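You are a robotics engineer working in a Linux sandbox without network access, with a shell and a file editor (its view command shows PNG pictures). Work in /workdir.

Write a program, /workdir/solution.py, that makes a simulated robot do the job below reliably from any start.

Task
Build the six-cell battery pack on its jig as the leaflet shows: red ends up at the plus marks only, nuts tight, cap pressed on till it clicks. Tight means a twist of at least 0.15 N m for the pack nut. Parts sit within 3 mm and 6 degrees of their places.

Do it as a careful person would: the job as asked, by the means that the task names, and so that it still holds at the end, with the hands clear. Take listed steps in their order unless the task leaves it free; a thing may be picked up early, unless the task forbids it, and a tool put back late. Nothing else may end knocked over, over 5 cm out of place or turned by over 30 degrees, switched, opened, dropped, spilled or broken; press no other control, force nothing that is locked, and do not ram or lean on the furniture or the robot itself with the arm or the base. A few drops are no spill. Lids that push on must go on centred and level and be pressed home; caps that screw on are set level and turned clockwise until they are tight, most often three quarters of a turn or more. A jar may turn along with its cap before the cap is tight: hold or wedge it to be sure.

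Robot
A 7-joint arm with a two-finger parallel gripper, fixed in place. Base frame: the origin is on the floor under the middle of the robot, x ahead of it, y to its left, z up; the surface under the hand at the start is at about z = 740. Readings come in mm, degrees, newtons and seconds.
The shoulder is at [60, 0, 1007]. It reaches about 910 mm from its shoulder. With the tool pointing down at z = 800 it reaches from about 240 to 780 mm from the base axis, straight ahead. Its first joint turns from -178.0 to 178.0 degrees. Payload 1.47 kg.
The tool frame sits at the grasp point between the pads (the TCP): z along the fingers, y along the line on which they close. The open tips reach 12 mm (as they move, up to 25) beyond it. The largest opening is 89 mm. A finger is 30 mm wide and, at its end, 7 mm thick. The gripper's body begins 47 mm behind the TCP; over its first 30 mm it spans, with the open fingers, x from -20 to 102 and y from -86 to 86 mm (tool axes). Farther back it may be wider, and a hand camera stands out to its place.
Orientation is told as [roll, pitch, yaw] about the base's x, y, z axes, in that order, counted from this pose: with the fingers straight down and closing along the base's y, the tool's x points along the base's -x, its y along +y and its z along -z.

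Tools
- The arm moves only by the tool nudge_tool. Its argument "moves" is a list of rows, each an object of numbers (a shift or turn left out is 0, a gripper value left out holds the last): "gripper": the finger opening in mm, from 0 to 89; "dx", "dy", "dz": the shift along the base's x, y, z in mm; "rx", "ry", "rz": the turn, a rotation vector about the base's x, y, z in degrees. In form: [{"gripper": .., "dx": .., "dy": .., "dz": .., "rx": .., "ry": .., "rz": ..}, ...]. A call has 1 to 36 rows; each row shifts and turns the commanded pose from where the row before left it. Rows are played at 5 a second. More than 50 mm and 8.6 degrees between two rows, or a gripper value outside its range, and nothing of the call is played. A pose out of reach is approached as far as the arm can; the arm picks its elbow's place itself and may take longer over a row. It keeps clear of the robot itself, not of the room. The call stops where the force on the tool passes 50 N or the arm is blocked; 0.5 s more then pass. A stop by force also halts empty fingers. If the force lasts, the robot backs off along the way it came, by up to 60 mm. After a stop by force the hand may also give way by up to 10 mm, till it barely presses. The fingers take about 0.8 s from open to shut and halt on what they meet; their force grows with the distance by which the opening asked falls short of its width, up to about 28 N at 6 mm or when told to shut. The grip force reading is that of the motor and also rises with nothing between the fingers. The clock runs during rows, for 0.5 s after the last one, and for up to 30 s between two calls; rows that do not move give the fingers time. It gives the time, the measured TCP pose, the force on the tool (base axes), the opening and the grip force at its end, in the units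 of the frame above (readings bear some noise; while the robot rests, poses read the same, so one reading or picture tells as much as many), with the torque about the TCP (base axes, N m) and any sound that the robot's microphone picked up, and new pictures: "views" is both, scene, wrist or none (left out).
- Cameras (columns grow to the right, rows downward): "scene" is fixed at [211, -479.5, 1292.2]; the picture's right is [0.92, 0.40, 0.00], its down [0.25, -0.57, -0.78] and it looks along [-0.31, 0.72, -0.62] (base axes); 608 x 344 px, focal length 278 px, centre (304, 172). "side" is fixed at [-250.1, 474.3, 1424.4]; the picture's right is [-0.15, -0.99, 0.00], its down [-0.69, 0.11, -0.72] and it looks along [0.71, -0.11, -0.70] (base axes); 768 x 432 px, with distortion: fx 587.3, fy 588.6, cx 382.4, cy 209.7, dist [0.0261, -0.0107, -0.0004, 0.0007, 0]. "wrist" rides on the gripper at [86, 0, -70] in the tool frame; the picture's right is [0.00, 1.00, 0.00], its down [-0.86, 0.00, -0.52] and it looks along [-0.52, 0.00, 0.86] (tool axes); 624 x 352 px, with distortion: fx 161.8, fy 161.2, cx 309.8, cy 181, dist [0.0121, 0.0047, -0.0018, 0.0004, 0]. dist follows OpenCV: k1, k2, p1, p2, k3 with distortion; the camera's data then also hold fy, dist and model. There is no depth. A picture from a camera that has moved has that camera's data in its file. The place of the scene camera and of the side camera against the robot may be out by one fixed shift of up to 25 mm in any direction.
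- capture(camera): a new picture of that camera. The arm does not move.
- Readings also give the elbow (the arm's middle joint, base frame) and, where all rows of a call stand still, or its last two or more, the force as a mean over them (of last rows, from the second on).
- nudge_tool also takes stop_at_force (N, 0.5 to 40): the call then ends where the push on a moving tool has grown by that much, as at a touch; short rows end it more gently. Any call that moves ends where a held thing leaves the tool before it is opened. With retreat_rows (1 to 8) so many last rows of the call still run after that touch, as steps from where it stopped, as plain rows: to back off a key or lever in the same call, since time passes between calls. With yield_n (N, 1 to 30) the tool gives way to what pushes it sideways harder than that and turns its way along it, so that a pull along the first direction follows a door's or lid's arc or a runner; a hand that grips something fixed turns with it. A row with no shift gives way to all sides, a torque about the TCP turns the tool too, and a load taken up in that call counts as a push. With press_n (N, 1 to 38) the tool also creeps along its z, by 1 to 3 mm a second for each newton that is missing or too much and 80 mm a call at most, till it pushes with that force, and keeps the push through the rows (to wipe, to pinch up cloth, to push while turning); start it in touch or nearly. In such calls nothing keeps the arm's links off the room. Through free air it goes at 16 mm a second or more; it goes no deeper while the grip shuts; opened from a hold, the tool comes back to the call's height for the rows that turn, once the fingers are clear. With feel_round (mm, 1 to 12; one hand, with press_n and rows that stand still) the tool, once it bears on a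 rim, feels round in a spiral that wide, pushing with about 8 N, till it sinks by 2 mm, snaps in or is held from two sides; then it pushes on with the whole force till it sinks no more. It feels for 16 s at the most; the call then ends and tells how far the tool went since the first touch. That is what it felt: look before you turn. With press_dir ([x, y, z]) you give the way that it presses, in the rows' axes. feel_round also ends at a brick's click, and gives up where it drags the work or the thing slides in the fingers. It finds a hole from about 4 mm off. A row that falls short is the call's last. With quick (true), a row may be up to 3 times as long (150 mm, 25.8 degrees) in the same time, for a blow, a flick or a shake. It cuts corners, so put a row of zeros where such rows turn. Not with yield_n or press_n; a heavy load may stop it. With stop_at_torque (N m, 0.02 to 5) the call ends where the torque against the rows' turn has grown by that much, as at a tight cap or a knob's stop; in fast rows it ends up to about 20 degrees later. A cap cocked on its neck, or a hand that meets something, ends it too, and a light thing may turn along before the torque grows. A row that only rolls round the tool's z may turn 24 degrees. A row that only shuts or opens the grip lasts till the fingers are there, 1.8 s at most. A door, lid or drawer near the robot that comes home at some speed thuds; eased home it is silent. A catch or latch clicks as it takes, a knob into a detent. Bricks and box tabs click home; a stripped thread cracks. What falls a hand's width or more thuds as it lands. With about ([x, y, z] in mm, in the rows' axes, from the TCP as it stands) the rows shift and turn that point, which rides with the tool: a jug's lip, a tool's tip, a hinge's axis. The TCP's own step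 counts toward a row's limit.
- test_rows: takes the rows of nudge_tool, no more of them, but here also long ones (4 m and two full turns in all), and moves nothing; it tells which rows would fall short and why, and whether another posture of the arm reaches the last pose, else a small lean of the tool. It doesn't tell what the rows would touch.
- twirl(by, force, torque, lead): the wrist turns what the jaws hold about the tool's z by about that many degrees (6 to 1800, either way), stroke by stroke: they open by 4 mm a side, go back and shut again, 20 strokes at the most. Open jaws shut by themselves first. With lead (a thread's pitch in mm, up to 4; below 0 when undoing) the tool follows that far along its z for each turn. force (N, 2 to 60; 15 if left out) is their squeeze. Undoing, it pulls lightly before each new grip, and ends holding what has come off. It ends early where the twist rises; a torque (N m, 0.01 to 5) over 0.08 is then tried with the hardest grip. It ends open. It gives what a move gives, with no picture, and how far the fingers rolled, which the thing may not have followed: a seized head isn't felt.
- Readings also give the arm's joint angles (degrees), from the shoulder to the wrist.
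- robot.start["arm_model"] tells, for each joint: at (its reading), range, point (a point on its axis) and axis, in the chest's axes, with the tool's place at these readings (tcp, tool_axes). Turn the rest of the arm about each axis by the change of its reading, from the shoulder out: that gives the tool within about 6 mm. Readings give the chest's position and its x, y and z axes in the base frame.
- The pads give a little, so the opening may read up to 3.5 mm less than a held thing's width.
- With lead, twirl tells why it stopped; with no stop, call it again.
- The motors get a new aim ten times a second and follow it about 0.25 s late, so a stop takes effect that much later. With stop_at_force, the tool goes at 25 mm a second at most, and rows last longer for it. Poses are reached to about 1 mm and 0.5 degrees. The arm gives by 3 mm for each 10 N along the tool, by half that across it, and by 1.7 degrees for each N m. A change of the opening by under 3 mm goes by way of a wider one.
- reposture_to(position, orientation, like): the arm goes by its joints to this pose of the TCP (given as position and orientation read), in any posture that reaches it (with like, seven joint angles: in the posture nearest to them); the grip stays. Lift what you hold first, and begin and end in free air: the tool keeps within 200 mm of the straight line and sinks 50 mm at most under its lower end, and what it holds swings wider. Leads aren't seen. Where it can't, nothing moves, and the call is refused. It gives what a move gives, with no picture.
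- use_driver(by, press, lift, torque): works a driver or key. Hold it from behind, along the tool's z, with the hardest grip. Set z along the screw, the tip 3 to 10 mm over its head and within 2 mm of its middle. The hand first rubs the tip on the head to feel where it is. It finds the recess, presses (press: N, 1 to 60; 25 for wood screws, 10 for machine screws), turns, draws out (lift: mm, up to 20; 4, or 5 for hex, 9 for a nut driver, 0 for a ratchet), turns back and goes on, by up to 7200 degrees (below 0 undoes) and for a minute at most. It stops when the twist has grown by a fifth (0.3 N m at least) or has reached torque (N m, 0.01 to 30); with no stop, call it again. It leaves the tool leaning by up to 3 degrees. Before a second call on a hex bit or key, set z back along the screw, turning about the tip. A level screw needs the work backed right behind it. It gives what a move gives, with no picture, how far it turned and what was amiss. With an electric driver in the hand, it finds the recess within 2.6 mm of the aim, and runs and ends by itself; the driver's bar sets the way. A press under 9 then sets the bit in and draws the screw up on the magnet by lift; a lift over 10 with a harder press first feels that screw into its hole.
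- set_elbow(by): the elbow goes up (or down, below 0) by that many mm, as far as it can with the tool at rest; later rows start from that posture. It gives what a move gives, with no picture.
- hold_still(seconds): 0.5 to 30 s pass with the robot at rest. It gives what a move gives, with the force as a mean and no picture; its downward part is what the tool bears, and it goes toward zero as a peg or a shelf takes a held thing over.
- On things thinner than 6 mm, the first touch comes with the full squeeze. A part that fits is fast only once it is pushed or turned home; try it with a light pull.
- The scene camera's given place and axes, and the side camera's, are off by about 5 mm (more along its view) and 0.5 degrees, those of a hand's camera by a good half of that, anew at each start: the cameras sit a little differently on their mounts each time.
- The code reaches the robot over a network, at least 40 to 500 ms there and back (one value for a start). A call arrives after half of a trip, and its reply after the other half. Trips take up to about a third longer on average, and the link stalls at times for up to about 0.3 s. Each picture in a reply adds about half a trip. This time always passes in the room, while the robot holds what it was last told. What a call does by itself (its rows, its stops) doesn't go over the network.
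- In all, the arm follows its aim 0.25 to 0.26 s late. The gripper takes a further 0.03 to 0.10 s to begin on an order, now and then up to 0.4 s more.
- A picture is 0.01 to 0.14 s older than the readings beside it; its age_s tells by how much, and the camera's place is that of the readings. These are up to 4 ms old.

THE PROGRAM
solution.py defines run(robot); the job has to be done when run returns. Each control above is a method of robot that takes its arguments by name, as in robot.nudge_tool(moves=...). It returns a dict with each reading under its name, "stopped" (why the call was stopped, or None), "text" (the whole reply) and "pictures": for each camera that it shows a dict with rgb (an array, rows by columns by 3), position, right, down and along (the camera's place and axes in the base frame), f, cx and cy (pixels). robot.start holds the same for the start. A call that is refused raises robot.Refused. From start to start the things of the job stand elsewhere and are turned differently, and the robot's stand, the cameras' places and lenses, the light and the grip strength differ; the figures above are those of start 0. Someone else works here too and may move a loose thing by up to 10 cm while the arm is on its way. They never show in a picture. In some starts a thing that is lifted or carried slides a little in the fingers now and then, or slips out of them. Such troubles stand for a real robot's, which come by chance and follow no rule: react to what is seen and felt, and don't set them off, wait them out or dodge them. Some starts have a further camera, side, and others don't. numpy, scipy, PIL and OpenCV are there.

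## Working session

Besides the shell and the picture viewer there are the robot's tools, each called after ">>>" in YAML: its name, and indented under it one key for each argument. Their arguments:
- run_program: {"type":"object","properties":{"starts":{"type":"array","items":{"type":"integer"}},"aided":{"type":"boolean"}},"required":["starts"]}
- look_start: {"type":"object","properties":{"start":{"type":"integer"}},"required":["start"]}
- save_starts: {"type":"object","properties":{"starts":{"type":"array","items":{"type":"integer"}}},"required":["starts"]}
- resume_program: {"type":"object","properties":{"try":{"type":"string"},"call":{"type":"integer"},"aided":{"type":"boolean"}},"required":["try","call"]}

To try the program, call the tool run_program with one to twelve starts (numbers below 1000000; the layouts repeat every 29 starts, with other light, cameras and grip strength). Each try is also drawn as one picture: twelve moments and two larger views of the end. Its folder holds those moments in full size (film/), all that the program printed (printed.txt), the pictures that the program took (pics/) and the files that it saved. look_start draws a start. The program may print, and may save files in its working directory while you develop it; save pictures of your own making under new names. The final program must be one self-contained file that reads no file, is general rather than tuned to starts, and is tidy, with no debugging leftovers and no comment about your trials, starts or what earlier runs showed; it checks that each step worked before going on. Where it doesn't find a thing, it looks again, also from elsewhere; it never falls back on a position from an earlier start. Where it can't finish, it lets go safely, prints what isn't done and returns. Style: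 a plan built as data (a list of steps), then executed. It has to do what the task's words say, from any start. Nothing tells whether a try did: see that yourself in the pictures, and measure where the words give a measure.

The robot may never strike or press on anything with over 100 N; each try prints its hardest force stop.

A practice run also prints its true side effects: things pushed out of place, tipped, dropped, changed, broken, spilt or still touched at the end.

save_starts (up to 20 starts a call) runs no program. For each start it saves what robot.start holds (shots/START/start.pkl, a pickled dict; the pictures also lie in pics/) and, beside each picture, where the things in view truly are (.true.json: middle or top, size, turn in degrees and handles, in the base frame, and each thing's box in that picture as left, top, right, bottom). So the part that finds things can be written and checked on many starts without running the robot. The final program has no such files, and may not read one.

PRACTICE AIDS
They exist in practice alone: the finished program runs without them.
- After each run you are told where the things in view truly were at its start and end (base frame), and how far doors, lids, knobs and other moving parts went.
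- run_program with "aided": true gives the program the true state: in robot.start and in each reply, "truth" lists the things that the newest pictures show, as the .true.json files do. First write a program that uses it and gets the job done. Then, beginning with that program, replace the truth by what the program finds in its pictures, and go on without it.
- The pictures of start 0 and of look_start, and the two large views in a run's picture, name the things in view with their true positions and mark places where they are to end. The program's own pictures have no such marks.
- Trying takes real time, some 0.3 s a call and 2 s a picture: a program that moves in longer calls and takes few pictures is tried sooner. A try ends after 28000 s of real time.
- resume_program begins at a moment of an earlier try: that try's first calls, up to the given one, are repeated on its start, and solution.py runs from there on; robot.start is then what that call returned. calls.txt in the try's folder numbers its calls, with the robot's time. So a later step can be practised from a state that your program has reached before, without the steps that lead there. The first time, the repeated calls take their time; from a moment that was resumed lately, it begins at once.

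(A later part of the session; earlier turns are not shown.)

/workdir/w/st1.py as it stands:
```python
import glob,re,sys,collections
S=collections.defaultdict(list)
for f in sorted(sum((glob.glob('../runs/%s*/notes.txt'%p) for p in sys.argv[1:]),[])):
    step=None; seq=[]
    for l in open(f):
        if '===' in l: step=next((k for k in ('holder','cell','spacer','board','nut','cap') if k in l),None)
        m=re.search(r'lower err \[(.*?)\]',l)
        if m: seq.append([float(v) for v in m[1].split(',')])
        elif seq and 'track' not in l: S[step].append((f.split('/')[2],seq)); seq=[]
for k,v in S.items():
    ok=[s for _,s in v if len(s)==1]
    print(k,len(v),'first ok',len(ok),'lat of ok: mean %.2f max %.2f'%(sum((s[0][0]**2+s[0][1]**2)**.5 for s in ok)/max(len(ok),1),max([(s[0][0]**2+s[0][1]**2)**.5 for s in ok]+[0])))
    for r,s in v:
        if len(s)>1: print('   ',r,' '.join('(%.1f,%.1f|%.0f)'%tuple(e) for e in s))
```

>>> run_program:
  starts: [111,109,114,115,116,117,118,119,120,121,122,123]
  aided: true

```text
start 111: the program ran to its end; ended at 1120 s after 425 calls; force stops 0; side effects: none; picture: runs/035_start111/film.png
truly, at the start (base frame, mm): cell holder middle [582.0, 312.0, 783.0], turned 113.0 degrees; battery cell middle [369.0, 419.0, 780.0], turned -52.0 degrees; battery cell middle [280.0, 345.0, 775.0], turned 38.0 degrees; battery cell middle [306.0, 393.0, 775.0], turned 5.0 degrees; battery cell middle [442.0, 410.0, 780.0], turned -52.0 degrees; battery cell middle [239.0, 421.0, 775.0], turned 139.0 degrees; battery cell middle [483.0, 442.0, 780.0], turned -52.0 degrees; cell spacer middle [409.0, 148.0, 760.0], turned -44.0 degrees; contact board middle [549.0, -20.0, 748.0], turned -143.0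 degrees; pack nut middle [622.0, 87.0, 752.0], turned -56.0 degrees; pack nut middle [704.0, 193.0, 746.0], turned 107.0 degrees; connector cap middle [574.0, 54.0, 754.0], turned -56.0 degrees; red motor arm middle [635.0, -97.0, 770.0], turned -45.0 degrees; nut board middle [622.0, 87.0, 747.0], turned -56.0 degrees; yellow motor arm middle [681.0, -51.0, 770.0], turned -45.0 degrees; pack parts board middle [387.0, 126.0, 747.0], turned -44.0 degrees
truly, at the end (base frame, mm): cell holder middle [484.0, 258.0, 791.0], turned -45.0 degrees; battery cell middle [493.0, 250.0, 787.0], turned -145.0 degrees; battery cell middle [441.0, 301.0, 787.0], turned -68.0 degrees; battery cell middle [475.0, 267.0, 787.0], turned -71.0 degrees; battery cell middle [527.0, 216.0, 787.0], turned -80.0 degrees; battery cell middle [510.0, 233.0, 787.0], turned 56.0 degrees; battery cell middle [458.0, 284.0, 787.0], turned 180.0 degrees; cell spacer middle [484.0, 259.0, 815.0], turned -45.0 degrees; contact board middle [485.0, 258.0, 830.0], turned -45.0 degrees; pack nut middle [426.0, 316.0, 831.0], turned -3.0 degrees; pack nut middle [542.0, 200.0, 831.0], turned -62.0 degrees; connector cap middle [485.0, 258.0, 835.0], turned -45.0 degrees; pack parts board middle [387.0, 126.0, 747.0], turned -44.0 degrees; cell stand middle [425.0, 430.0, 750.0], turned -52.0 degrees; battery pack leaflet middle [706.0, 422.0, 873.0], turned -45.0 degrees; nut board middle [622.0, 86.0, 747.0], turned -56.0 degrees
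Trying to put in cell 1 with its red end down: a move ended early: stopped in row 14: the held thing left the tool; the commanded pose is now the measured one.
Trying to put on the first nut: a move ended early: stopped in row 12: the held thing left the tool; the commanded pose is now the measured one.
The pack is built.

start 109: the program ran to its end; ended at 1096 s after 381 calls; force stops 0; side effects: none; picture: runs/035_start109/film.png
truly, at the start (base frame, mm): cell holder middle [455.0, 600.0, 783.0], turned -63.0 degrees; battery cell middle [206.0, 569.0, 780.0], turned -45.0 degrees; battery cell middle [179.0, 434.0, 775.0], turned -72.0 degrees; battery cell middle [175.0, 505.0, 775.0], turned 171.0 degrees; battery cell middle [280.0, 569.0, 780.0], turned -45.0 degrees; battery cell middle [380.0, 700.0, 775.0], turned -108.0 degrees; battery cell middle [317.0, 605.0, 780.0], turned -45.0 degrees; cell spacer middle [327.0, 383.0, 760.0], turned -39.0 degrees; contact board middle [386.0, 421.0, 748.0], turned -43.0 degrees; pack nut middle [617.0, 346.0, 749.0], turned -12.0 degrees; pack nut middle [609.0, 410.0, 752.0], turned -106.0 degrees; connector cap middle [433.0, 252.0, 748.0], turned 19.0 degrees; red motor arm middle [564.0, 115.0, 770.0], turned -45.0 degrees; yellow motor arm middle [610.0, 161.0, 770.0], turned -45.0 degrees; pack parts board middle [308.0, 359.0, 747.0], turned -39.0 degrees; yellow motor arm middle [656.0, 23.0, 770.0], turned -45.0 degrees
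truly, at the end (base frame, mm): cell holder middle [414.0, 471.0, 791.0], turned -45.0 degrees; battery cell middle [456.0, 429.0, 787.0], turned 11.0 degrees; battery cell middle [405.0, 479.0, 787.0], turned -37.0 degrees; battery cell middle [439.0, 446.0, 787.0], turned -167.0 degrees; battery cell middle [388.0, 496.0, 787.0], turned 32.0 degrees; battery cell middle [371.0, 513.0, 787.0], turned -38.0 degrees; battery cell middle [422.0, 462.0, 787.0], turned 26.0 degrees; cell spacer middle [413.0, 471.0, 815.0], turned -45.0 degrees; contact board middle [414.0, 471.0, 830.0], turned -45.0 degrees; pack nut middle [472.0, 413.0, 831.0], turned -79.0 degrees; pack nut middle [356.0, 529.0, 831.0], turned -80.0 degrees; connector cap middle [414.0, 471.0, 835.0], turned 135.0 degrees; pack parts board middle [308.0, 359.0, 747.0], turned -39.0 degrees; cell stand middle [262.0, 587.0, 750.0], turned -45.0 degrees; battery pack leaflet middle [631.0, 653.0, 873.0], turned -45.0 degrees; nut board middle [576.0, 338.0, 747.0], turned -19.0 degrees
The pack is built.

start 114: the program ran to its end; ended at 995 s after 375 calls; force stops 0; side effects: none; picture: runs/035_start114/film.png
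truly, at the start (base frame, mm): 
truly, at the end (base frame, mm): cell holder middle [484.0, 329.0, 791.0], turned -45.0 degrees; battery cell middle [526.0, 287.0, 787.0], turned -158.0 degrees; battery cell middle [442.0, 371.0, 787.0], turned 46.0 degrees; battery cell middle [476.0, 338.0, 787.0], turned -138.0 degrees; battery cell middle [459.0, 354.0, 787.0], turned -146.0 degrees; battery cell middle [510.0, 304.0, 787.0], turned 72.0 degrees; battery cell middle [493.0, 321.0, 787.0], turned -61.0 degrees; cell spacer middle [484.0, 329.0, 815.0], turned -45.0 degrees; contact board middle [484.0, 330.0, 830.0], turned -45.0 degrees; pack nut middle [426.0, 387.0, 831.0], turned -43.0 degrees; pack nut middle [542.0, 271.0, 831.0], turned -94.0 degrees; connector cap middle [484.0, 330.0, 835.0], turned -45.0 degrees; pack parts board middle [389.0, 233.0, 747.0], turned -45.0 degrees; cell stand middle [332.0, 445.0, 750.0], turned -45.0 degrees; nut board middle [595.0, 182.0, 747.0], turned -45.0 degrees; battery pack leaflet middle [681.0, 526.0, 873.0], turned -45.0 degrees
The pack is built.

start 115: the program ran to its end; ended at 1059 s after 372 calls; force stops 0; side effects: none; picture: runs/035_start115/film.png
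truly, at the start (base frame, mm): cell holder middle [617.0, 14.0, 783.0], turned -81.0 degrees; battery cell middle [398.0, 156.0, 780.0], turned -90.0 degrees; battery cell middle [398.0, 104.0, 780.0], turned -90.0 degrees; battery cell middle [410.0, 248.0, 775.0], turned 47.0 degrees; battery cell middle [450.0, 104.0, 780.0], turned -90.0 degrees; battery cell middle [555.0, 139.0, 775.0], turned -85.0 degrees; battery cell middle [502.0, 104.0, 780.0], turned -90.0 degrees; cell spacer middle [379.0, -70.0, 760.0], turned -81.0 degrees; contact board middle [314.0, 154.0, 748.0], turned 66.0 degrees; pack nut middle [467.0, -179.0, 751.0], turned 25.0 degrees; pack nut middle [380.0, -308.0, 746.0], turned 69.0 degrees; connector cap middle [325.0, -273.0, 748.0], turned -92.0 degrees; yellow motor arm middle [395.0, -418.0, 770.0], turned -90.0 degrees; yellow propeller middle [470.0, -418.0, 750.0], turned -92.0 degrees; nut board middle [450.0, -242.0, 747.0], turned -90.0 degrees; red motor arm middle [330.0, -418.0, 770.0], turned -90.0 degrees
truly, at the end (base frame, mm): cell holder middle [475.0, -60.0, 791.0], turned -90.0 degrees; battery cell middle [475.0, -120.0, 787.0], turned -169.0 degrees; battery cell middle [475.0, 0.0, 787.0], turned 131.0 degrees; battery cell middle [475.0, -96.0, 787.0], turned -55.0 degrees; battery cell middle [475.0, -24.0, 787.0], turned -174.0 degrees; battery cell middle [476.0, -48.0, 787.0], turned -164.0 degrees; battery cell middle [475.0, -72.0, 787.0], turned 161.0 degrees; cell spacer middle [475.0, -60.0, 815.0], turned -90.0 degrees; contact board middle [476.0, -60.0, 830.0], turned -90.0 degrees; pack nut middle [475.0, -142.0, 831.0], turned -49.0 degrees; pack nut middle [475.0, 22.0, 831.0], turned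 130.0 degrees; connector cap middle [476.0, -60.0, 835.0], turned -90.0 degrees; pack parts board middle [348.0, -74.0, 747.0], turned -81.0 degrees; nut board middle [450.0, -242.0, 747.0], turned -90.0 degrees; cell stand middle [450.0, 131.0, 750.0], turned -90.0 degrees; battery pack leaflet middle [780.0, -27.0, 873.0], turned -94.0 degrees
The pack is built.

start 116: the program ran to its end; ended at 968 s after 381 calls; force stops 0; side effects: none; picture: runs/035_start116/film.png
truly, at the start (base frame, mm): cell holder middle [413.0, 462.0, 783.0], turned 134.0 degrees; battery cell middle [136.0, 498.0, 780.0], turned -45.0 degrees; battery cell middle [173.0, 461.0, 780.0], turned -45.0 degrees; battery cell middle [231.0, 642.0, 775.0], turned -150.0 degrees; battery cell middle [209.0, 498.0, 780.0], turned -45.0 degrees; battery cell middle [341.0, 594.0, 775.0], turned 63.0 degrees; battery cell middle [246.0, 535.0, 780.0], turned -45.0 degrees; cell spacer middle [254.0, 302.0, 760.0], turned -47.0 degrees; contact board middle [209.0, 259.0, 763.0], turned -47.0 degrees; pack nut middle [423.0, 276.0, 747.0], turned -124.0 degrees; pack nut middle [545.0, 406.0, 746.0], turned -143.0 degrees; connector cap middle [425.0, 131.0, 748.0], turned -177.0 degrees; cell stand middle [191.0, 516.0, 750.0], turned -45.0 degrees; black plug middle [53.0, 633.0, 747.0], turned -45.0 degrees; pack parts board middle [231.0, 280.0, 747.0], turned -47.0 degrees; yellow plug middle [31.0, 682.0, 747.0], turned -45.0 degrees
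truly, at the end (base frame, mm): cell holder middle [343.0, 400.0, 791.0], turned -45.0 degrees; battery cell middle [386.0, 357.0, 787.0], turned 6.0 degrees; battery cell middle [301.0, 442.0, 787.0], turned -1.0 degrees; battery cell middle [369.0, 374.0, 787.0], turned -19.0 degrees; battery cell middle [318.0, 425.0, 787.0], turned -50.0 degrees; battery cell middle [335.0, 409.0, 787.0], turned 78.0 degrees; battery cell middle [352.0, 391.0, 787.0], turned 0.0 degrees; cell spacer middle [343.0, 400.0, 815.0], turned -45.0 degrees; contact board middle [343.0, 400.0, 830.0], turned -45.0 degrees; pack nut middle [285.0, 458.0, 831.0], turned 6.0 degrees; pack nut middle [401.0, 342.0, 831.0], turned 75.0 degrees; connector cap middle [343.0, 400.0, 835.0], turned -45.0 degrees; pack parts board middle [231.0, 280.0, 747.0], turned -47.0 degrees; cell stand middle [191.0, 516.0, 750.0], turned -45.0 degrees; nut board middle [454.0, 253.0, 747.0], turned -45.0 degrees; battery pack leaflet middle [472.0, 691.0, 873.0], turned -35.0 degrees
The pack is built.

start 117: the program ran to its end; ended at 1206 s after 447 calls; force stops 0; side effects: none; picture: runs/035_start117/film.png
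truly, at the start (base frame, mm): cell holder middle [408.0, 582.0, 783.0], turned -50.0 degrees; battery cell middle [242.0, 462.0, 780.0], turned -45.0 degrees; battery cell middle [279.0, 426.0, 780.0], turned -45.0 degrees; battery cell middle [214.0, 414.0, 775.0], turned 79.0 degrees; battery cell middle [315.0, 462.0, 780.0], turned -45.0 degrees; battery cell middle [263.0, 588.0, 775.0], turned -39.0 degrees; battery cell middle [352.0, 499.0, 780.0], turned -45.0 degrees; cell spacer middle [352.0, 289.0, 760.0], turned -50.0 degrees; contact board middle [385.0, 335.0, 748.0], turned -52.0 degrees; pack nut middle [543.0, 287.0, 748.0], turned 80.0 degrees; pack nut middle [658.0, 385.0, 746.0], turned 113.0 degrees; connector cap middle [476.0, 136.0, 748.0], turned 138.0 degrees; pack parts board middle [328.0, 269.0, 747.0], turned -50.0 degrees; cell stand middle [297.0, 481.0, 750.0], turned -45.0 degrees; black plug middle [159.0, 598.0, 747.0], turned -45.0 degrees
truly, at the end (base frame, mm): cell holder middle [449.0, 364.0, 791.0], turned -45.0 degrees; battery cell middle [492.0, 321.0, 787.0], turned -155.0 degrees; battery cell middle [407.0, 407.0, 787.0], turned -7.0 degrees; battery cell middle [441.0, 373.0, 787.0], turned -1.0 degrees; battery cell middle [458.0, 356.0, 787.0], turned -156.0 degrees; battery cell middle [475.0, 338.0, 787.0], turned 85.0 degrees; battery cell middle [424.0, 390.0, 787.0], turned 30.0 degrees; cell spacer middle [449.0, 364.0, 815.0], turned 135.0 degrees; contact board middle [449.0, 365.0, 830.0], turned -45.0 degrees; pack nut middle [507.0, 306.0, 831.0], turned -8.0 degrees; pack nut middle [392.0, 422.0, 831.0], turned 139.0 degrees; connector cap middle [449.0, 365.0, 835.0], turned 135.0 degrees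; pack parts board middle [328.0, 269.0, 747.0], turned -50.0 degrees; cell stand middle [298.0, 480.0, 750.0], turned -45.0 degrees; nut board middle [560.0, 218.0, 747.0], turned -45.0 degrees; battery pack leaflet middle [616.0, 647.0, 873.0], turned -47.0 degrees
Trying to put the holder in the jig: the holder slipped out.
Freeing the hand: the hand can't draw back: stopped in row 1: the held thing left the tool; the commanded pose is now the measured one.
The pack is built.

start 118: the program ran to its end; ended at 980 s after 365 calls; force stops 0; side effects: none; picture: runs/035_start118/film.png
truly, at the start (base frame, mm): cell holder middle [468.0, 597.0, 783.0], turned 119.0 degrees; battery cell middle [277.0, 498.0, 780.0], turned -45.0 degrees; battery cell middle [281.0, 410.0, 775.0], turned 67.0 degrees; battery cell middle [246.0, 553.0, 775.0], turned -175.0 degrees; battery cell middle [351.0, 498.0, 780.0], turned -45.0 degrees; battery cell middle [213.0, 599.0, 775.0], turned 27.0 degrees; battery cell middle [387.0, 535.0, 780.0], turned -45.0 degrees; cell spacer middle [411.0, 326.0, 760.0], turned -45.0 degrees; contact board middle [391.0, 176.0, 748.0], turned -45.0 degrees; pack nut middle [566.0, 308.0, 748.0], turned 102.0 degrees; pack nut middle [624.0, 488.0, 746.0], turned 132.0 degrees; connector cap middle [523.0, 252.0, 748.0], turned -75.0 degrees; pack parts board middle [389.0, 304.0, 747.0], turned -45.0 degrees; nut board middle [595.0, 253.0, 747.0], turned -45.0 degrees; red motor arm middle [635.0, 44.0, 770.0], turned -45.0 degrees
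truly, at the end (base frame, mm): cell holder middle [485.0, 399.0, 791.0], turned -45.0 degrees; battery cell middle [527.0, 357.0, 787.0], turned -110.0 degrees; battery cell middle [442.0, 442.0, 787.0], turned 135.0 degrees; battery cell middle [476.0, 408.0, 787.0], turned 89.0 degrees; battery cell middle [459.0, 425.0, 787.0], turned 1.0 degrees; battery cell middle [510.0, 374.0, 787.0], turned -76.0 degrees; battery cell middle [493.0, 391.0, 787.0], turned -75.0 degrees; cell spacer middle [484.0, 399.0, 815.0], turned -45.0 degrees; contact board middle [485.0, 400.0, 830.0], turned -45.0 degrees; pack nut middle [427.0, 457.0, 831.0], turned 176.0 degrees; pack nut middle [542.0, 341.0, 831.0], turned 41.0 degrees; connector cap middle [485.0, 400.0, 835.0], turned -45.0 degrees; pack parts board middle [389.0, 304.0, 747.0], turned -45.0 degrees; nut board middle [595.0, 253.0, 747.0], turned -45.0 degrees; cell stand middle [333.0, 516.0, 750.0], turned -45.0 degrees; battery pack leaflet middle [728.0, 616.0, 873.0], turned -44.0 degrees
The pack is built.

start 119: the program ran to its end; ended at 995 s after 394 calls; force stops 0; side effects: none; picture: runs/035_start119/film.png
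truly, at the start (base frame, mm): cell holder middle [622.0, 397.0, 783.0], turned -51.0 degrees; battery cell middle [242.0, 462.0, 780.0], turned -45.0 degrees; battery cell middle [248.0, 409.0, 775.0], turned 10.0 degrees; battery cell middle [242.0, 570.0, 775.0], turned 177.0 degrees; battery cell middle [315.0, 462.0, 780.0], turned -45.0 degrees; battery cell middle [382.0, 600.0, 775.0], turned 161.0 degrees; battery cell middle [352.0, 499.0, 780.0], turned -45.0 degrees; cell spacer middle [375.0, 291.0, 760.0], turned -45.0 degrees; contact board middle [420.0, 128.0, 748.0], turned -21.0 degrees; pack nut middle [560.0, 218.0, 752.0], turned -45.0 degrees; pack nut middle [576.0, 257.0, 752.0], turned 134.0 degrees; connector cap middle [500.0, 241.0, 748.0], turned 107.0 degrees; cell stand middle [297.0, 481.0, 750.0], turned -45.0 degrees; black plug middle [159.0, 598.0, 747.0], turned -45.0 degrees; yellow plug middle [138.0, 647.0, 747.0], turned -45.0 degrees; red plug middle [110.0, 690.0, 747.0], turned -45.0 degrees
truly, at the end (base frame, mm): cell holder middle [449.0, 364.0, 791.0], turned -45.0 degrees; battery cell middle [491.0, 322.0, 787.0], turned -155.0 degrees; battery cell middle [406.0, 407.0, 787.0], turned 76.0 degrees; battery cell middle [474.0, 339.0, 787.0], turned 130.0 degrees; battery cell middle [423.0, 390.0, 787.0], turned 9.0 degrees; battery cell middle [440.0, 373.0, 787.0], turned 77.0 degrees; battery cell middle [457.0, 356.0, 787.0], turned -156.0 degrees; cell spacer middle [449.0, 365.0, 815.0], turned -45.0 degrees; contact board middle [449.0, 365.0, 830.0], turned -45.0 degrees; pack nut middle [507.0, 306.0, 831.0], turned 168.0 degrees; pack nut middle [391.0, 423.0, 831.0], turned 142.0 degrees; connector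 cap middle [449.0, 365.0, 835.0], turned 135.0 degrees; pack parts board middle [354.0, 269.0, 747.0], turned -45.0 degrees; cell stand middle [297.0, 481.0, 750.0], turned -45.0 degrees; nut board middle [560.0, 218.0, 747.0], turned -45.0 degrees; battery pack leaflet middle [646.0, 561.0, 873.0], turned -45.0 degrees
The pack is built.

start 120: the program ran to its end; ended at 1039 s after 398 calls; force stops 0; side effects: none; picture: runs/035_start120/film.png
truly, at the start (base frame, mm): cell holder middle [457.0, 459.0, 783.0], turned -54.0 degrees; battery cell middle [147.0, 500.0, 780.0], turned -46.0 degrees; battery cell middle [130.0, 382.0, 775.0], turned 69.0 degrees; battery cell middle [55.0, 480.0, 775.0], turned 49.0 degrees; battery cell middle [220.0, 500.0, 780.0], turned -46.0 degrees; battery cell middle [160.0, 610.0, 775.0], turned -93.0 degrees; battery cell middle [257.0, 536.0, 780.0], turned -46.0 degrees; cell spacer middle [268.0, 289.0, 760.0], turned -48.0 degrees; contact board middle [221.0, 247.0, 763.0], turned -48.0 degrees; pack nut middle [511.0, 217.0, 746.0], turned -116.0 degrees; pack nut middle [466.0, 369.0, 746.0], turned 56.0 degrees; connector cap middle [480.0, 176.0, 748.0], turned -73.0 degrees; nut board middle [454.0, 253.0, 747.0], turned -45.0 degrees; pack parts board middle [244.0, 268.0, 747.0], turned -48.0 degrees; yellow motor arm middle [539.0, 90.0, 770.0], turned -45.0 degrees; red motor arm middle [493.0, 44.0, 770.0], turned -45.0 degrees
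truly, at the end (base frame, mm): cell holder middle [343.0, 400.0, 791.0], turned -45.0 degrees; battery cell middle [385.0, 357.0, 787.0], turned 6.0 degrees; battery cell middle [300.0, 442.0, 787.0], turned 126.0 degrees; battery cell middle [368.0, 375.0, 787.0], turned 59.0 degrees; battery cell middle [317.0, 426.0, 787.0], turned 11.0 degrees; battery cell middle [334.0, 408.0, 787.0], turned -25.0 degrees; battery cell middle [351.0, 392.0, 787.0], turned 14.0 degrees; cell spacer middle [343.0, 400.0, 815.0], turned -45.0 degrees; contact board middle [343.0, 400.0, 830.0], turned -45.0 degrees; pack nut middle [401.0, 342.0, 831.0], turned 45.0 degrees; pack nut middle [285.0, 458.0, 831.0], turned 93.0 degrees; connector cap middle [343.0, 400.0, 835.0], turned -45.0 degrees; pack parts board middle [244.0, 268.0, 747.0], turned -48.0 degrees; nut board middle [454.0, 253.0, 747.0], turned -45.0 degrees; cell stand middle [202.0, 518.0, 750.0], turned -46.0 degrees; battery pack leaflet middle [472.0, 670.0, 873.0], turned -47.0 degrees
The pack is built.

start 121: the program ran to its end; ended at 1096 s after 407 calls; force stops 0; side effects: none; picture: runs/035_start121/film.png
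truly, at the start (base frame, mm): cell holder middle [505.0, 554.0, 783.0], turned -53.0 degrees; battery cell middle [277.0, 498.0, 780.0], turned -45.0 degrees; battery cell middle [230.0, 400.0, 775.0], turned -40.0 degrees; battery cell middle [287.0, 602.0, 775.0], turned 176.0 degrees; battery cell middle [351.0, 498.0, 780.0], turned -45.0 degrees; battery cell middle [248.0, 562.0, 775.0], turned 141.0 degrees; battery cell middle [387.0, 535.0, 780.0], turned -45.0 degrees; cell spacer middle [386.0, 331.0, 760.0], turned -37.0 degrees; contact board middle [453.0, 170.0, 752.0], turned 157.0 degrees; pack nut middle [493.0, 321.0, 746.0], turned 168.0 degrees; pack nut middle [616.0, 335.0, 746.0], turned 117.0 degrees; connector cap middle [595.0, 265.0, 747.0], turned -115.0 degrees; black plug middle [195.0, 633.0, 747.0], turned -45.0 degrees; yellow plug middle [173.0, 682.0, 747.0], turned -45.0 degrees; cell stand middle [332.0, 516.0, 750.0], turned -45.0 degrees; red plug middle [145.0, 725.0, 747.0], turned -45.0 degrees
truly, at the end (base frame, mm): cell holder middle [485.0, 399.0, 791.0], turned -45.0 degrees; battery cell middle [527.0, 357.0, 787.0], turned -154.0 degrees; battery cell middle [442.0, 442.0, 787.0], turned 21.0 degrees; battery cell middle [476.0, 408.0, 787.0], turned 132.0 degrees; battery cell middle [459.0, 425.0, 787.0], turned 6.0 degrees; battery cell middle [510.0, 374.0, 787.0], turned 32.0 degrees; battery cell middle [493.0, 391.0, 787.0], turned -154.0 degrees; cell spacer middle [485.0, 399.0, 815.0], turned -45.0 degrees; contact board middle [485.0, 400.0, 830.0], turned -45.0 degrees; pack nut middle [427.0, 458.0, 831.0], turned 169.0 degrees; pack nut middle [542.0, 341.0, 831.0], turned -10.0 degrees;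 connector cap middle [485.0, 400.0, 835.0], turned 135.0 degrees; pack parts board middle [367.0, 306.0, 747.0], turned -37.0 degrees; cell stand middle [332.0, 516.0, 750.0], turned -45.0 degrees; nut board middle [659.0, 272.0, 747.0], turned -42.0 degrees; battery pack leaflet middle [685.0, 623.0, 873.0], turned -37.0 degrees
The pack is built.

start 122: the program ran to its end; ended at 989 s after 376 calls; force stops 0; side effects: none; picture: runs/035_start122/film.png
truly, at the start (base frame, mm): 
truly, at the end (base frame, mm): cell holder middle [475.0, -160.0, 791.0], turned -90.0 degrees; battery cell middle [475.0, -220.0, 787.0], turned 170.0 degrees; battery cell middle [475.0, -100.0, 787.0], turned -121.0 degrees; battery cell middle [475.0, -148.0, 787.0], turned 172.0 degrees; battery cell middle [475.0, -172.0, 787.0], turned -177.0 degrees; battery cell middle [475.0, -196.0, 787.0], turned -120.0 degrees; battery cell middle [475.0, -124.0, 787.0], turned -179.0 degrees; cell spacer middle [475.0, -160.0, 815.0], turned -90.0 degrees; contact board middle [476.0, -160.0, 830.0], turned -90.0 degrees; pack nut middle [475.0, -78.0, 831.0], turned -68.0 degrees; pack nut middle [475.0, -242.0, 831.0], turned 169.0 degrees; connector cap middle [476.0, -160.0, 835.0], turned 90.0 degrees; pack parts board middle [336.0, -149.0, 747.0], turned -81.0 degrees; nut board middle [450.0, -342.0, 747.0], turned -90.0 degrees; battery pack leaflet middle [772.0, -204.0, 873.0], turned -96.0 degrees; cell stand middle [412.0, 72.0, 750.0], turned -87.0 degrees
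The pack is built.

start 123: the program ran to its end; ended at 1001 s after 380 calls; force stops 0; side effects: none; picture: runs/035_start123/film.png
truly, at the start (base frame, mm): cell holder middle [503.0, 440.0, 783.0], turned -52.0 degrees; battery cell middle [275.0, 404.0, 780.0], turned -40.0 degrees; battery cell middle [388.0, 357.0, 775.0], turned -105.0 degrees; battery cell middle [265.0, 479.0, 775.0], turned -1.0 degrees; battery cell middle [348.0, 411.0, 780.0], turned -40.0 degrees; battery cell middle [432.0, 548.0, 775.0], turned -25.0 degrees; battery cell middle [382.0, 451.0, 780.0], turned -40.0 degrees; cell spacer middle [402.0, 244.0, 760.0], turned -41.0 degrees; contact board middle [361.0, 197.0, 763.0], turned -41.0 degrees; pack nut middle [697.0, 291.0, 746.0], turned 18.0 degrees; pack nut middle [635.0, 297.0, 746.0], turned 63.0 degrees; connector cap middle [580.0, 81.0, 748.0], turned 72.0 degrees; pack parts board middle [382.0, 220.0, 747.0], turned -41.0 degrees; red motor arm middle [635.0, -27.0, 770.0], turned -45.0 degrees; nut board middle [595.0, 182.0, 747.0], turned -45.0 degrees; yellow motor arm middle [681.0, 19.0, 770.0], turned -45.0 degrees
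truly, at the end (base frame, mm): cell holder middle [484.0, 329.0, 791.0], turned -45.0 degrees; battery cell middle [527.0, 286.0, 787.0], turned -148.0 degrees; battery cell middle [442.0, 371.0, 787.0], turned 166.0 degrees; battery cell middle [510.0, 303.0, 787.0], turned -71.0 degrees; battery cell middle [459.0, 354.0, 787.0], turned -141.0 degrees; battery cell middle [476.0, 337.0, 787.0], turned -96.0 degrees; battery cell middle [493.0, 320.0, 787.0], turned 161.0 degrees; cell spacer middle [485.0, 329.0, 815.0], turned -45.0 degrees; contact board middle [484.0, 329.0, 830.0], turned -45.0 degrees; pack nut middle [542.0, 271.0, 831.0], turned -127.0 degrees; pack nut middle [426.0, 387.0, 831.0], turned 47.0 degrees; connector cap middle [484.0, 329.0, 835.0], turned -45.0 degrees; pack parts board middle [382.0, 220.0, 747.0], turned -41.0 degrees; cell stand middle [328.0, 428.0, 750.0], turned -40.0 degrees; nut board middle [595.0, 182.0, 747.0], turned -45.0 degrees; battery pack leaflet middle [657.0, 572.0, 873.0], turned -50.0 degrees
The pack is built.
```

```bash
cd /workdir/w; for r in 035_start117 034_start107; do awk '/=== put the holder/,/=== put in cell 1/' ../runs/$r/notes.txt | cut -c1-190 | head -24; done; python3 st1.py 035 | tail -8
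```

```text
#30 t42 === put the holder in the jig
#34 t75 examine cell at [242.0, 462.0, 781.0]: 0.71/1.01 [243.0, 462.0, 781.0] d[ 0.6 -0.4  1.2] dyaw 0 tilt 180/180
#39 t85 examine holder at [408.0, 581.0, 784.0]: 0.85/0.70 [409.0, 581.0, 784.0] d[ 0.7 -0.8  0.6] dyaw 180 tilt 0/0
#39 t85 marks [nan, nan, nan, -0.08, -0.07, nan] [nan, nan, nan, nan, nan, nan]
#41 t91 marks [-0.05, -0.04, -0.03, -0.06, -0.06, -0.05] [nan, nan, nan, nan, nan, nan]
#44 t99 marks [-0.05, -0.04, -0.03, -0.06, -0.06, -0.05] [-0.0, 0.6, -0.0, 0.61, -0.01, 0.58]
#44 t99 move cost 7.2 grasp 1.9 open 48 tilt 12>12 blockers [] goal [450.0, 363.0, 748.0]
#47 t105 standoff 0.81/182
#50 t110 gripped w 29.8 F [0.5, 0.1, -1.4]
#53 t117 !! Trying to put the holder in the jig: the holder slipped out.
#54 t118 !! Freeing the hand: the hand can't draw back: stopped in row 1: the held thing left the tool; the commanded pose is now the measured one.
#60 t128 examine holder at [450.0, 364.0, 802.0]: 0.81/0.85 [450.0, 364.0, 792.0] d[ 0.6 -0.2  1.2] dyaw 180 tilt 0/0
#65 t139 examine spacer at [352.0, 288.0, 761.0]: 0.87/0.91 [352.0, 288.0, 760.0] d[ 0.4 -0.8  0.2] dyaw -180 tilt 0/0
#71 t152 examine board at [385.0, 334.0, 749.0]: 0.80/1.40 [385.0, 334.0, 749.0] d[ 0.1 -0.6  1.1] dyaw 0 tilt 0/0
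#76 t162 examine cell at [352.0, 498.0, 781.0]: 0.71/1.01 [353.0, 498.0, 781.0] d[ 1.  -0.8  1.1] dyaw 0 tilt 180/180
#81 t172 examine cell at [316.0, 462.0, 781.0]: 0.76/1.00 [316.0, 462.0, 781.0] d[ 0.9 -0.4  0.9] dyaw 0 tilt 180/180
#90 t193 examine nut at [544.0, 286.0, 748.0]: 0.75/2.27 [544.0, 286.0, 748.0] d[ 0.8 -1.  -0. ] dyaw 0 tilt 14/16
#95 t204 examine holder at [450.0, 364.0, 792.0]: 0.79/0.74 [449.0, 364.0, 792.0] d[ 0.3 -0.4  0.6] dyaw -180 tilt 0/0
#95 t204 marks [-0.02, -0.0, -0.0, -0.0, -0.0, -0.03] [nan, nan, nan, nan, nan, nan]
#97 t207 marks [-0.01, -0.0, -0.01, -0.01, -0.0, -0.03] [nan, nan, nan, nan, nan, nan]
#100 t214 marks [-0.01, -0.0, -0.01, -0.01, -0.0, -0.03] [0.07, 0.56, 0.1, 0.55, 0.1, 0.55]
#100 t214 move cost 7.5 grasp 3.9 open 48 tilt 12>12 blockers [] goal [450.0, 363.0, 748.0]
#103 t220 standoff 0.81/187
#106 t225 gripped w 30.0 F [0.8, 0.2, 0.3]
#30 t45 === put the holder in the jig
#34 t85 examine cell at [301.0, 519.0, 782.0]: 0.74/0.94 [301.0, 519.0, 781.0] d[ 0.1 -0.7  1. ] dyaw 0 tilt 180/180
#39 t95 examine holder at [581.0, 468.0, 784.0]: 0.74/0.76 [581.0, 468.0, 784.0] d[-0.  -0.2  1. ] dyaw 180 tilt 0/0
#39 t95 marks [nan, nan, nan, nan, nan, nan] [nan, nan, nan, nan, nan, nan]
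#41 t100 marks [-0.02, -0.01, -0.0, -0.0, -0.0, 0.01] [nan, nan, nan, nan, nan, nan]
#44 t108 marks [-0.02, -0.01, -0.0, -0.0, -0.0, 0.01] [-0.02, 0.58, -0.01, 0.61, -0.01, 0.61]
#44 t108 move cost 9.6 grasp 6.9 open 48 tilt 12>12 blockers ['nut'] goal [519.0, 364.0, 748.0]
#50 t122 examine nut at [512.0, 395.0, 755.0]: 0.67/1.24 [512.0, 395.0, 755.0] d[ 0.1 -0.7  0.6] dyaw 0 tilt 0/0
#50 t122 move cost 7.9 grasp 1.5 open 42 tilt 0>0 blockers [] goal [219.0, 404.0, 740.0]
#52 t130 standoff 0.63/62
#55 t135 gripped w 23.4 F [0.0, 0.1, 0.0]
#59 t143 hold 0.83>0.81 d [-0.0, 0.0, -0.3] r [0.0, 0.0, 0.0] w 23.4 truth d[-0.  -0.6  0.8] dyaw 0 tilt 0/1
#63 t149 lower err [0.5, -0.2, 0.4] F [0.7, 0.3, 1.7]
#71 t165 examine holder at [581.0, 468.0, 784.0]: 0.81/0.77 [581.0, 468.0, 784.0] d[-0.4 -0.3  0.7] dyaw -0 tilt 0/0
#71 t165 marks [nan, nan, nan, nan, nan, nan] [nan, nan, nan, nan, nan, nan]
#75 t178 marks [0.61, -0.01, 0.6, -0.01, 0.59, -0.01] [nan, nan, nan, nan, nan, nan]
#75 t178 move cost 7.2 grasp 1.9 open 48 tilt 12>12 blockers [] goal [519.0, 364.0, 748.0]
#78 t185 standoff 0.75/181
#81 t190 gripped w 30.0 F [-0.8, -0.3, 0.4]
#84 t196 !! Trying to put the holder in the jig: the holder slipped out.
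#85 t198 !! Freeing the hand: the hand can't draw back: stopped in row 1: the held thing left the tool; the commanded pose is now the measured one.
#91 t209 examine holder at [518.0, 364.0, 802.0]: 0.86/0.86 [520.0, 363.0, 792.0] d[ 0.  -0.6  0.7] dyaw 180 tilt 0/0
#96 t220 examine spacer at [461.0, 277.0, 761.0]: 0.86/0.93 [461.0, 277.0, 761.0] d[-0.6 -0.6  0.5] dyaw 180 tilt 0/0
#101 t230 examine board at [322.0, 366.0, 758.0]: 0.90/1.62 [322.0, 366.0, 758.0] d[ 0.  -0.8  1.1] dyaw -0 tilt 6/5
board 12 first ok 12 lat of ok: mean 0.68 max 1.12
nut 24 first ok 22 lat of ok: mean 0.68 max 1.36
    035_start117 (-1.0,0.6|7) (-0.4,1.2|1)
    035_start117 (2.0,-0.7|7) (0.8,1.5|1)
cap 13 first ok 10 lat of ok: mean 0.78 max 1.50
    035_start114 (-0.1,-1.0|11) (-0.4,1.4|-0)
    035_start118 (1.8,-0.6|11) (0.7,0.3|-1)
    035_start123 (-1.1,-1.1|11) (-0.4,0.8|-1)
```

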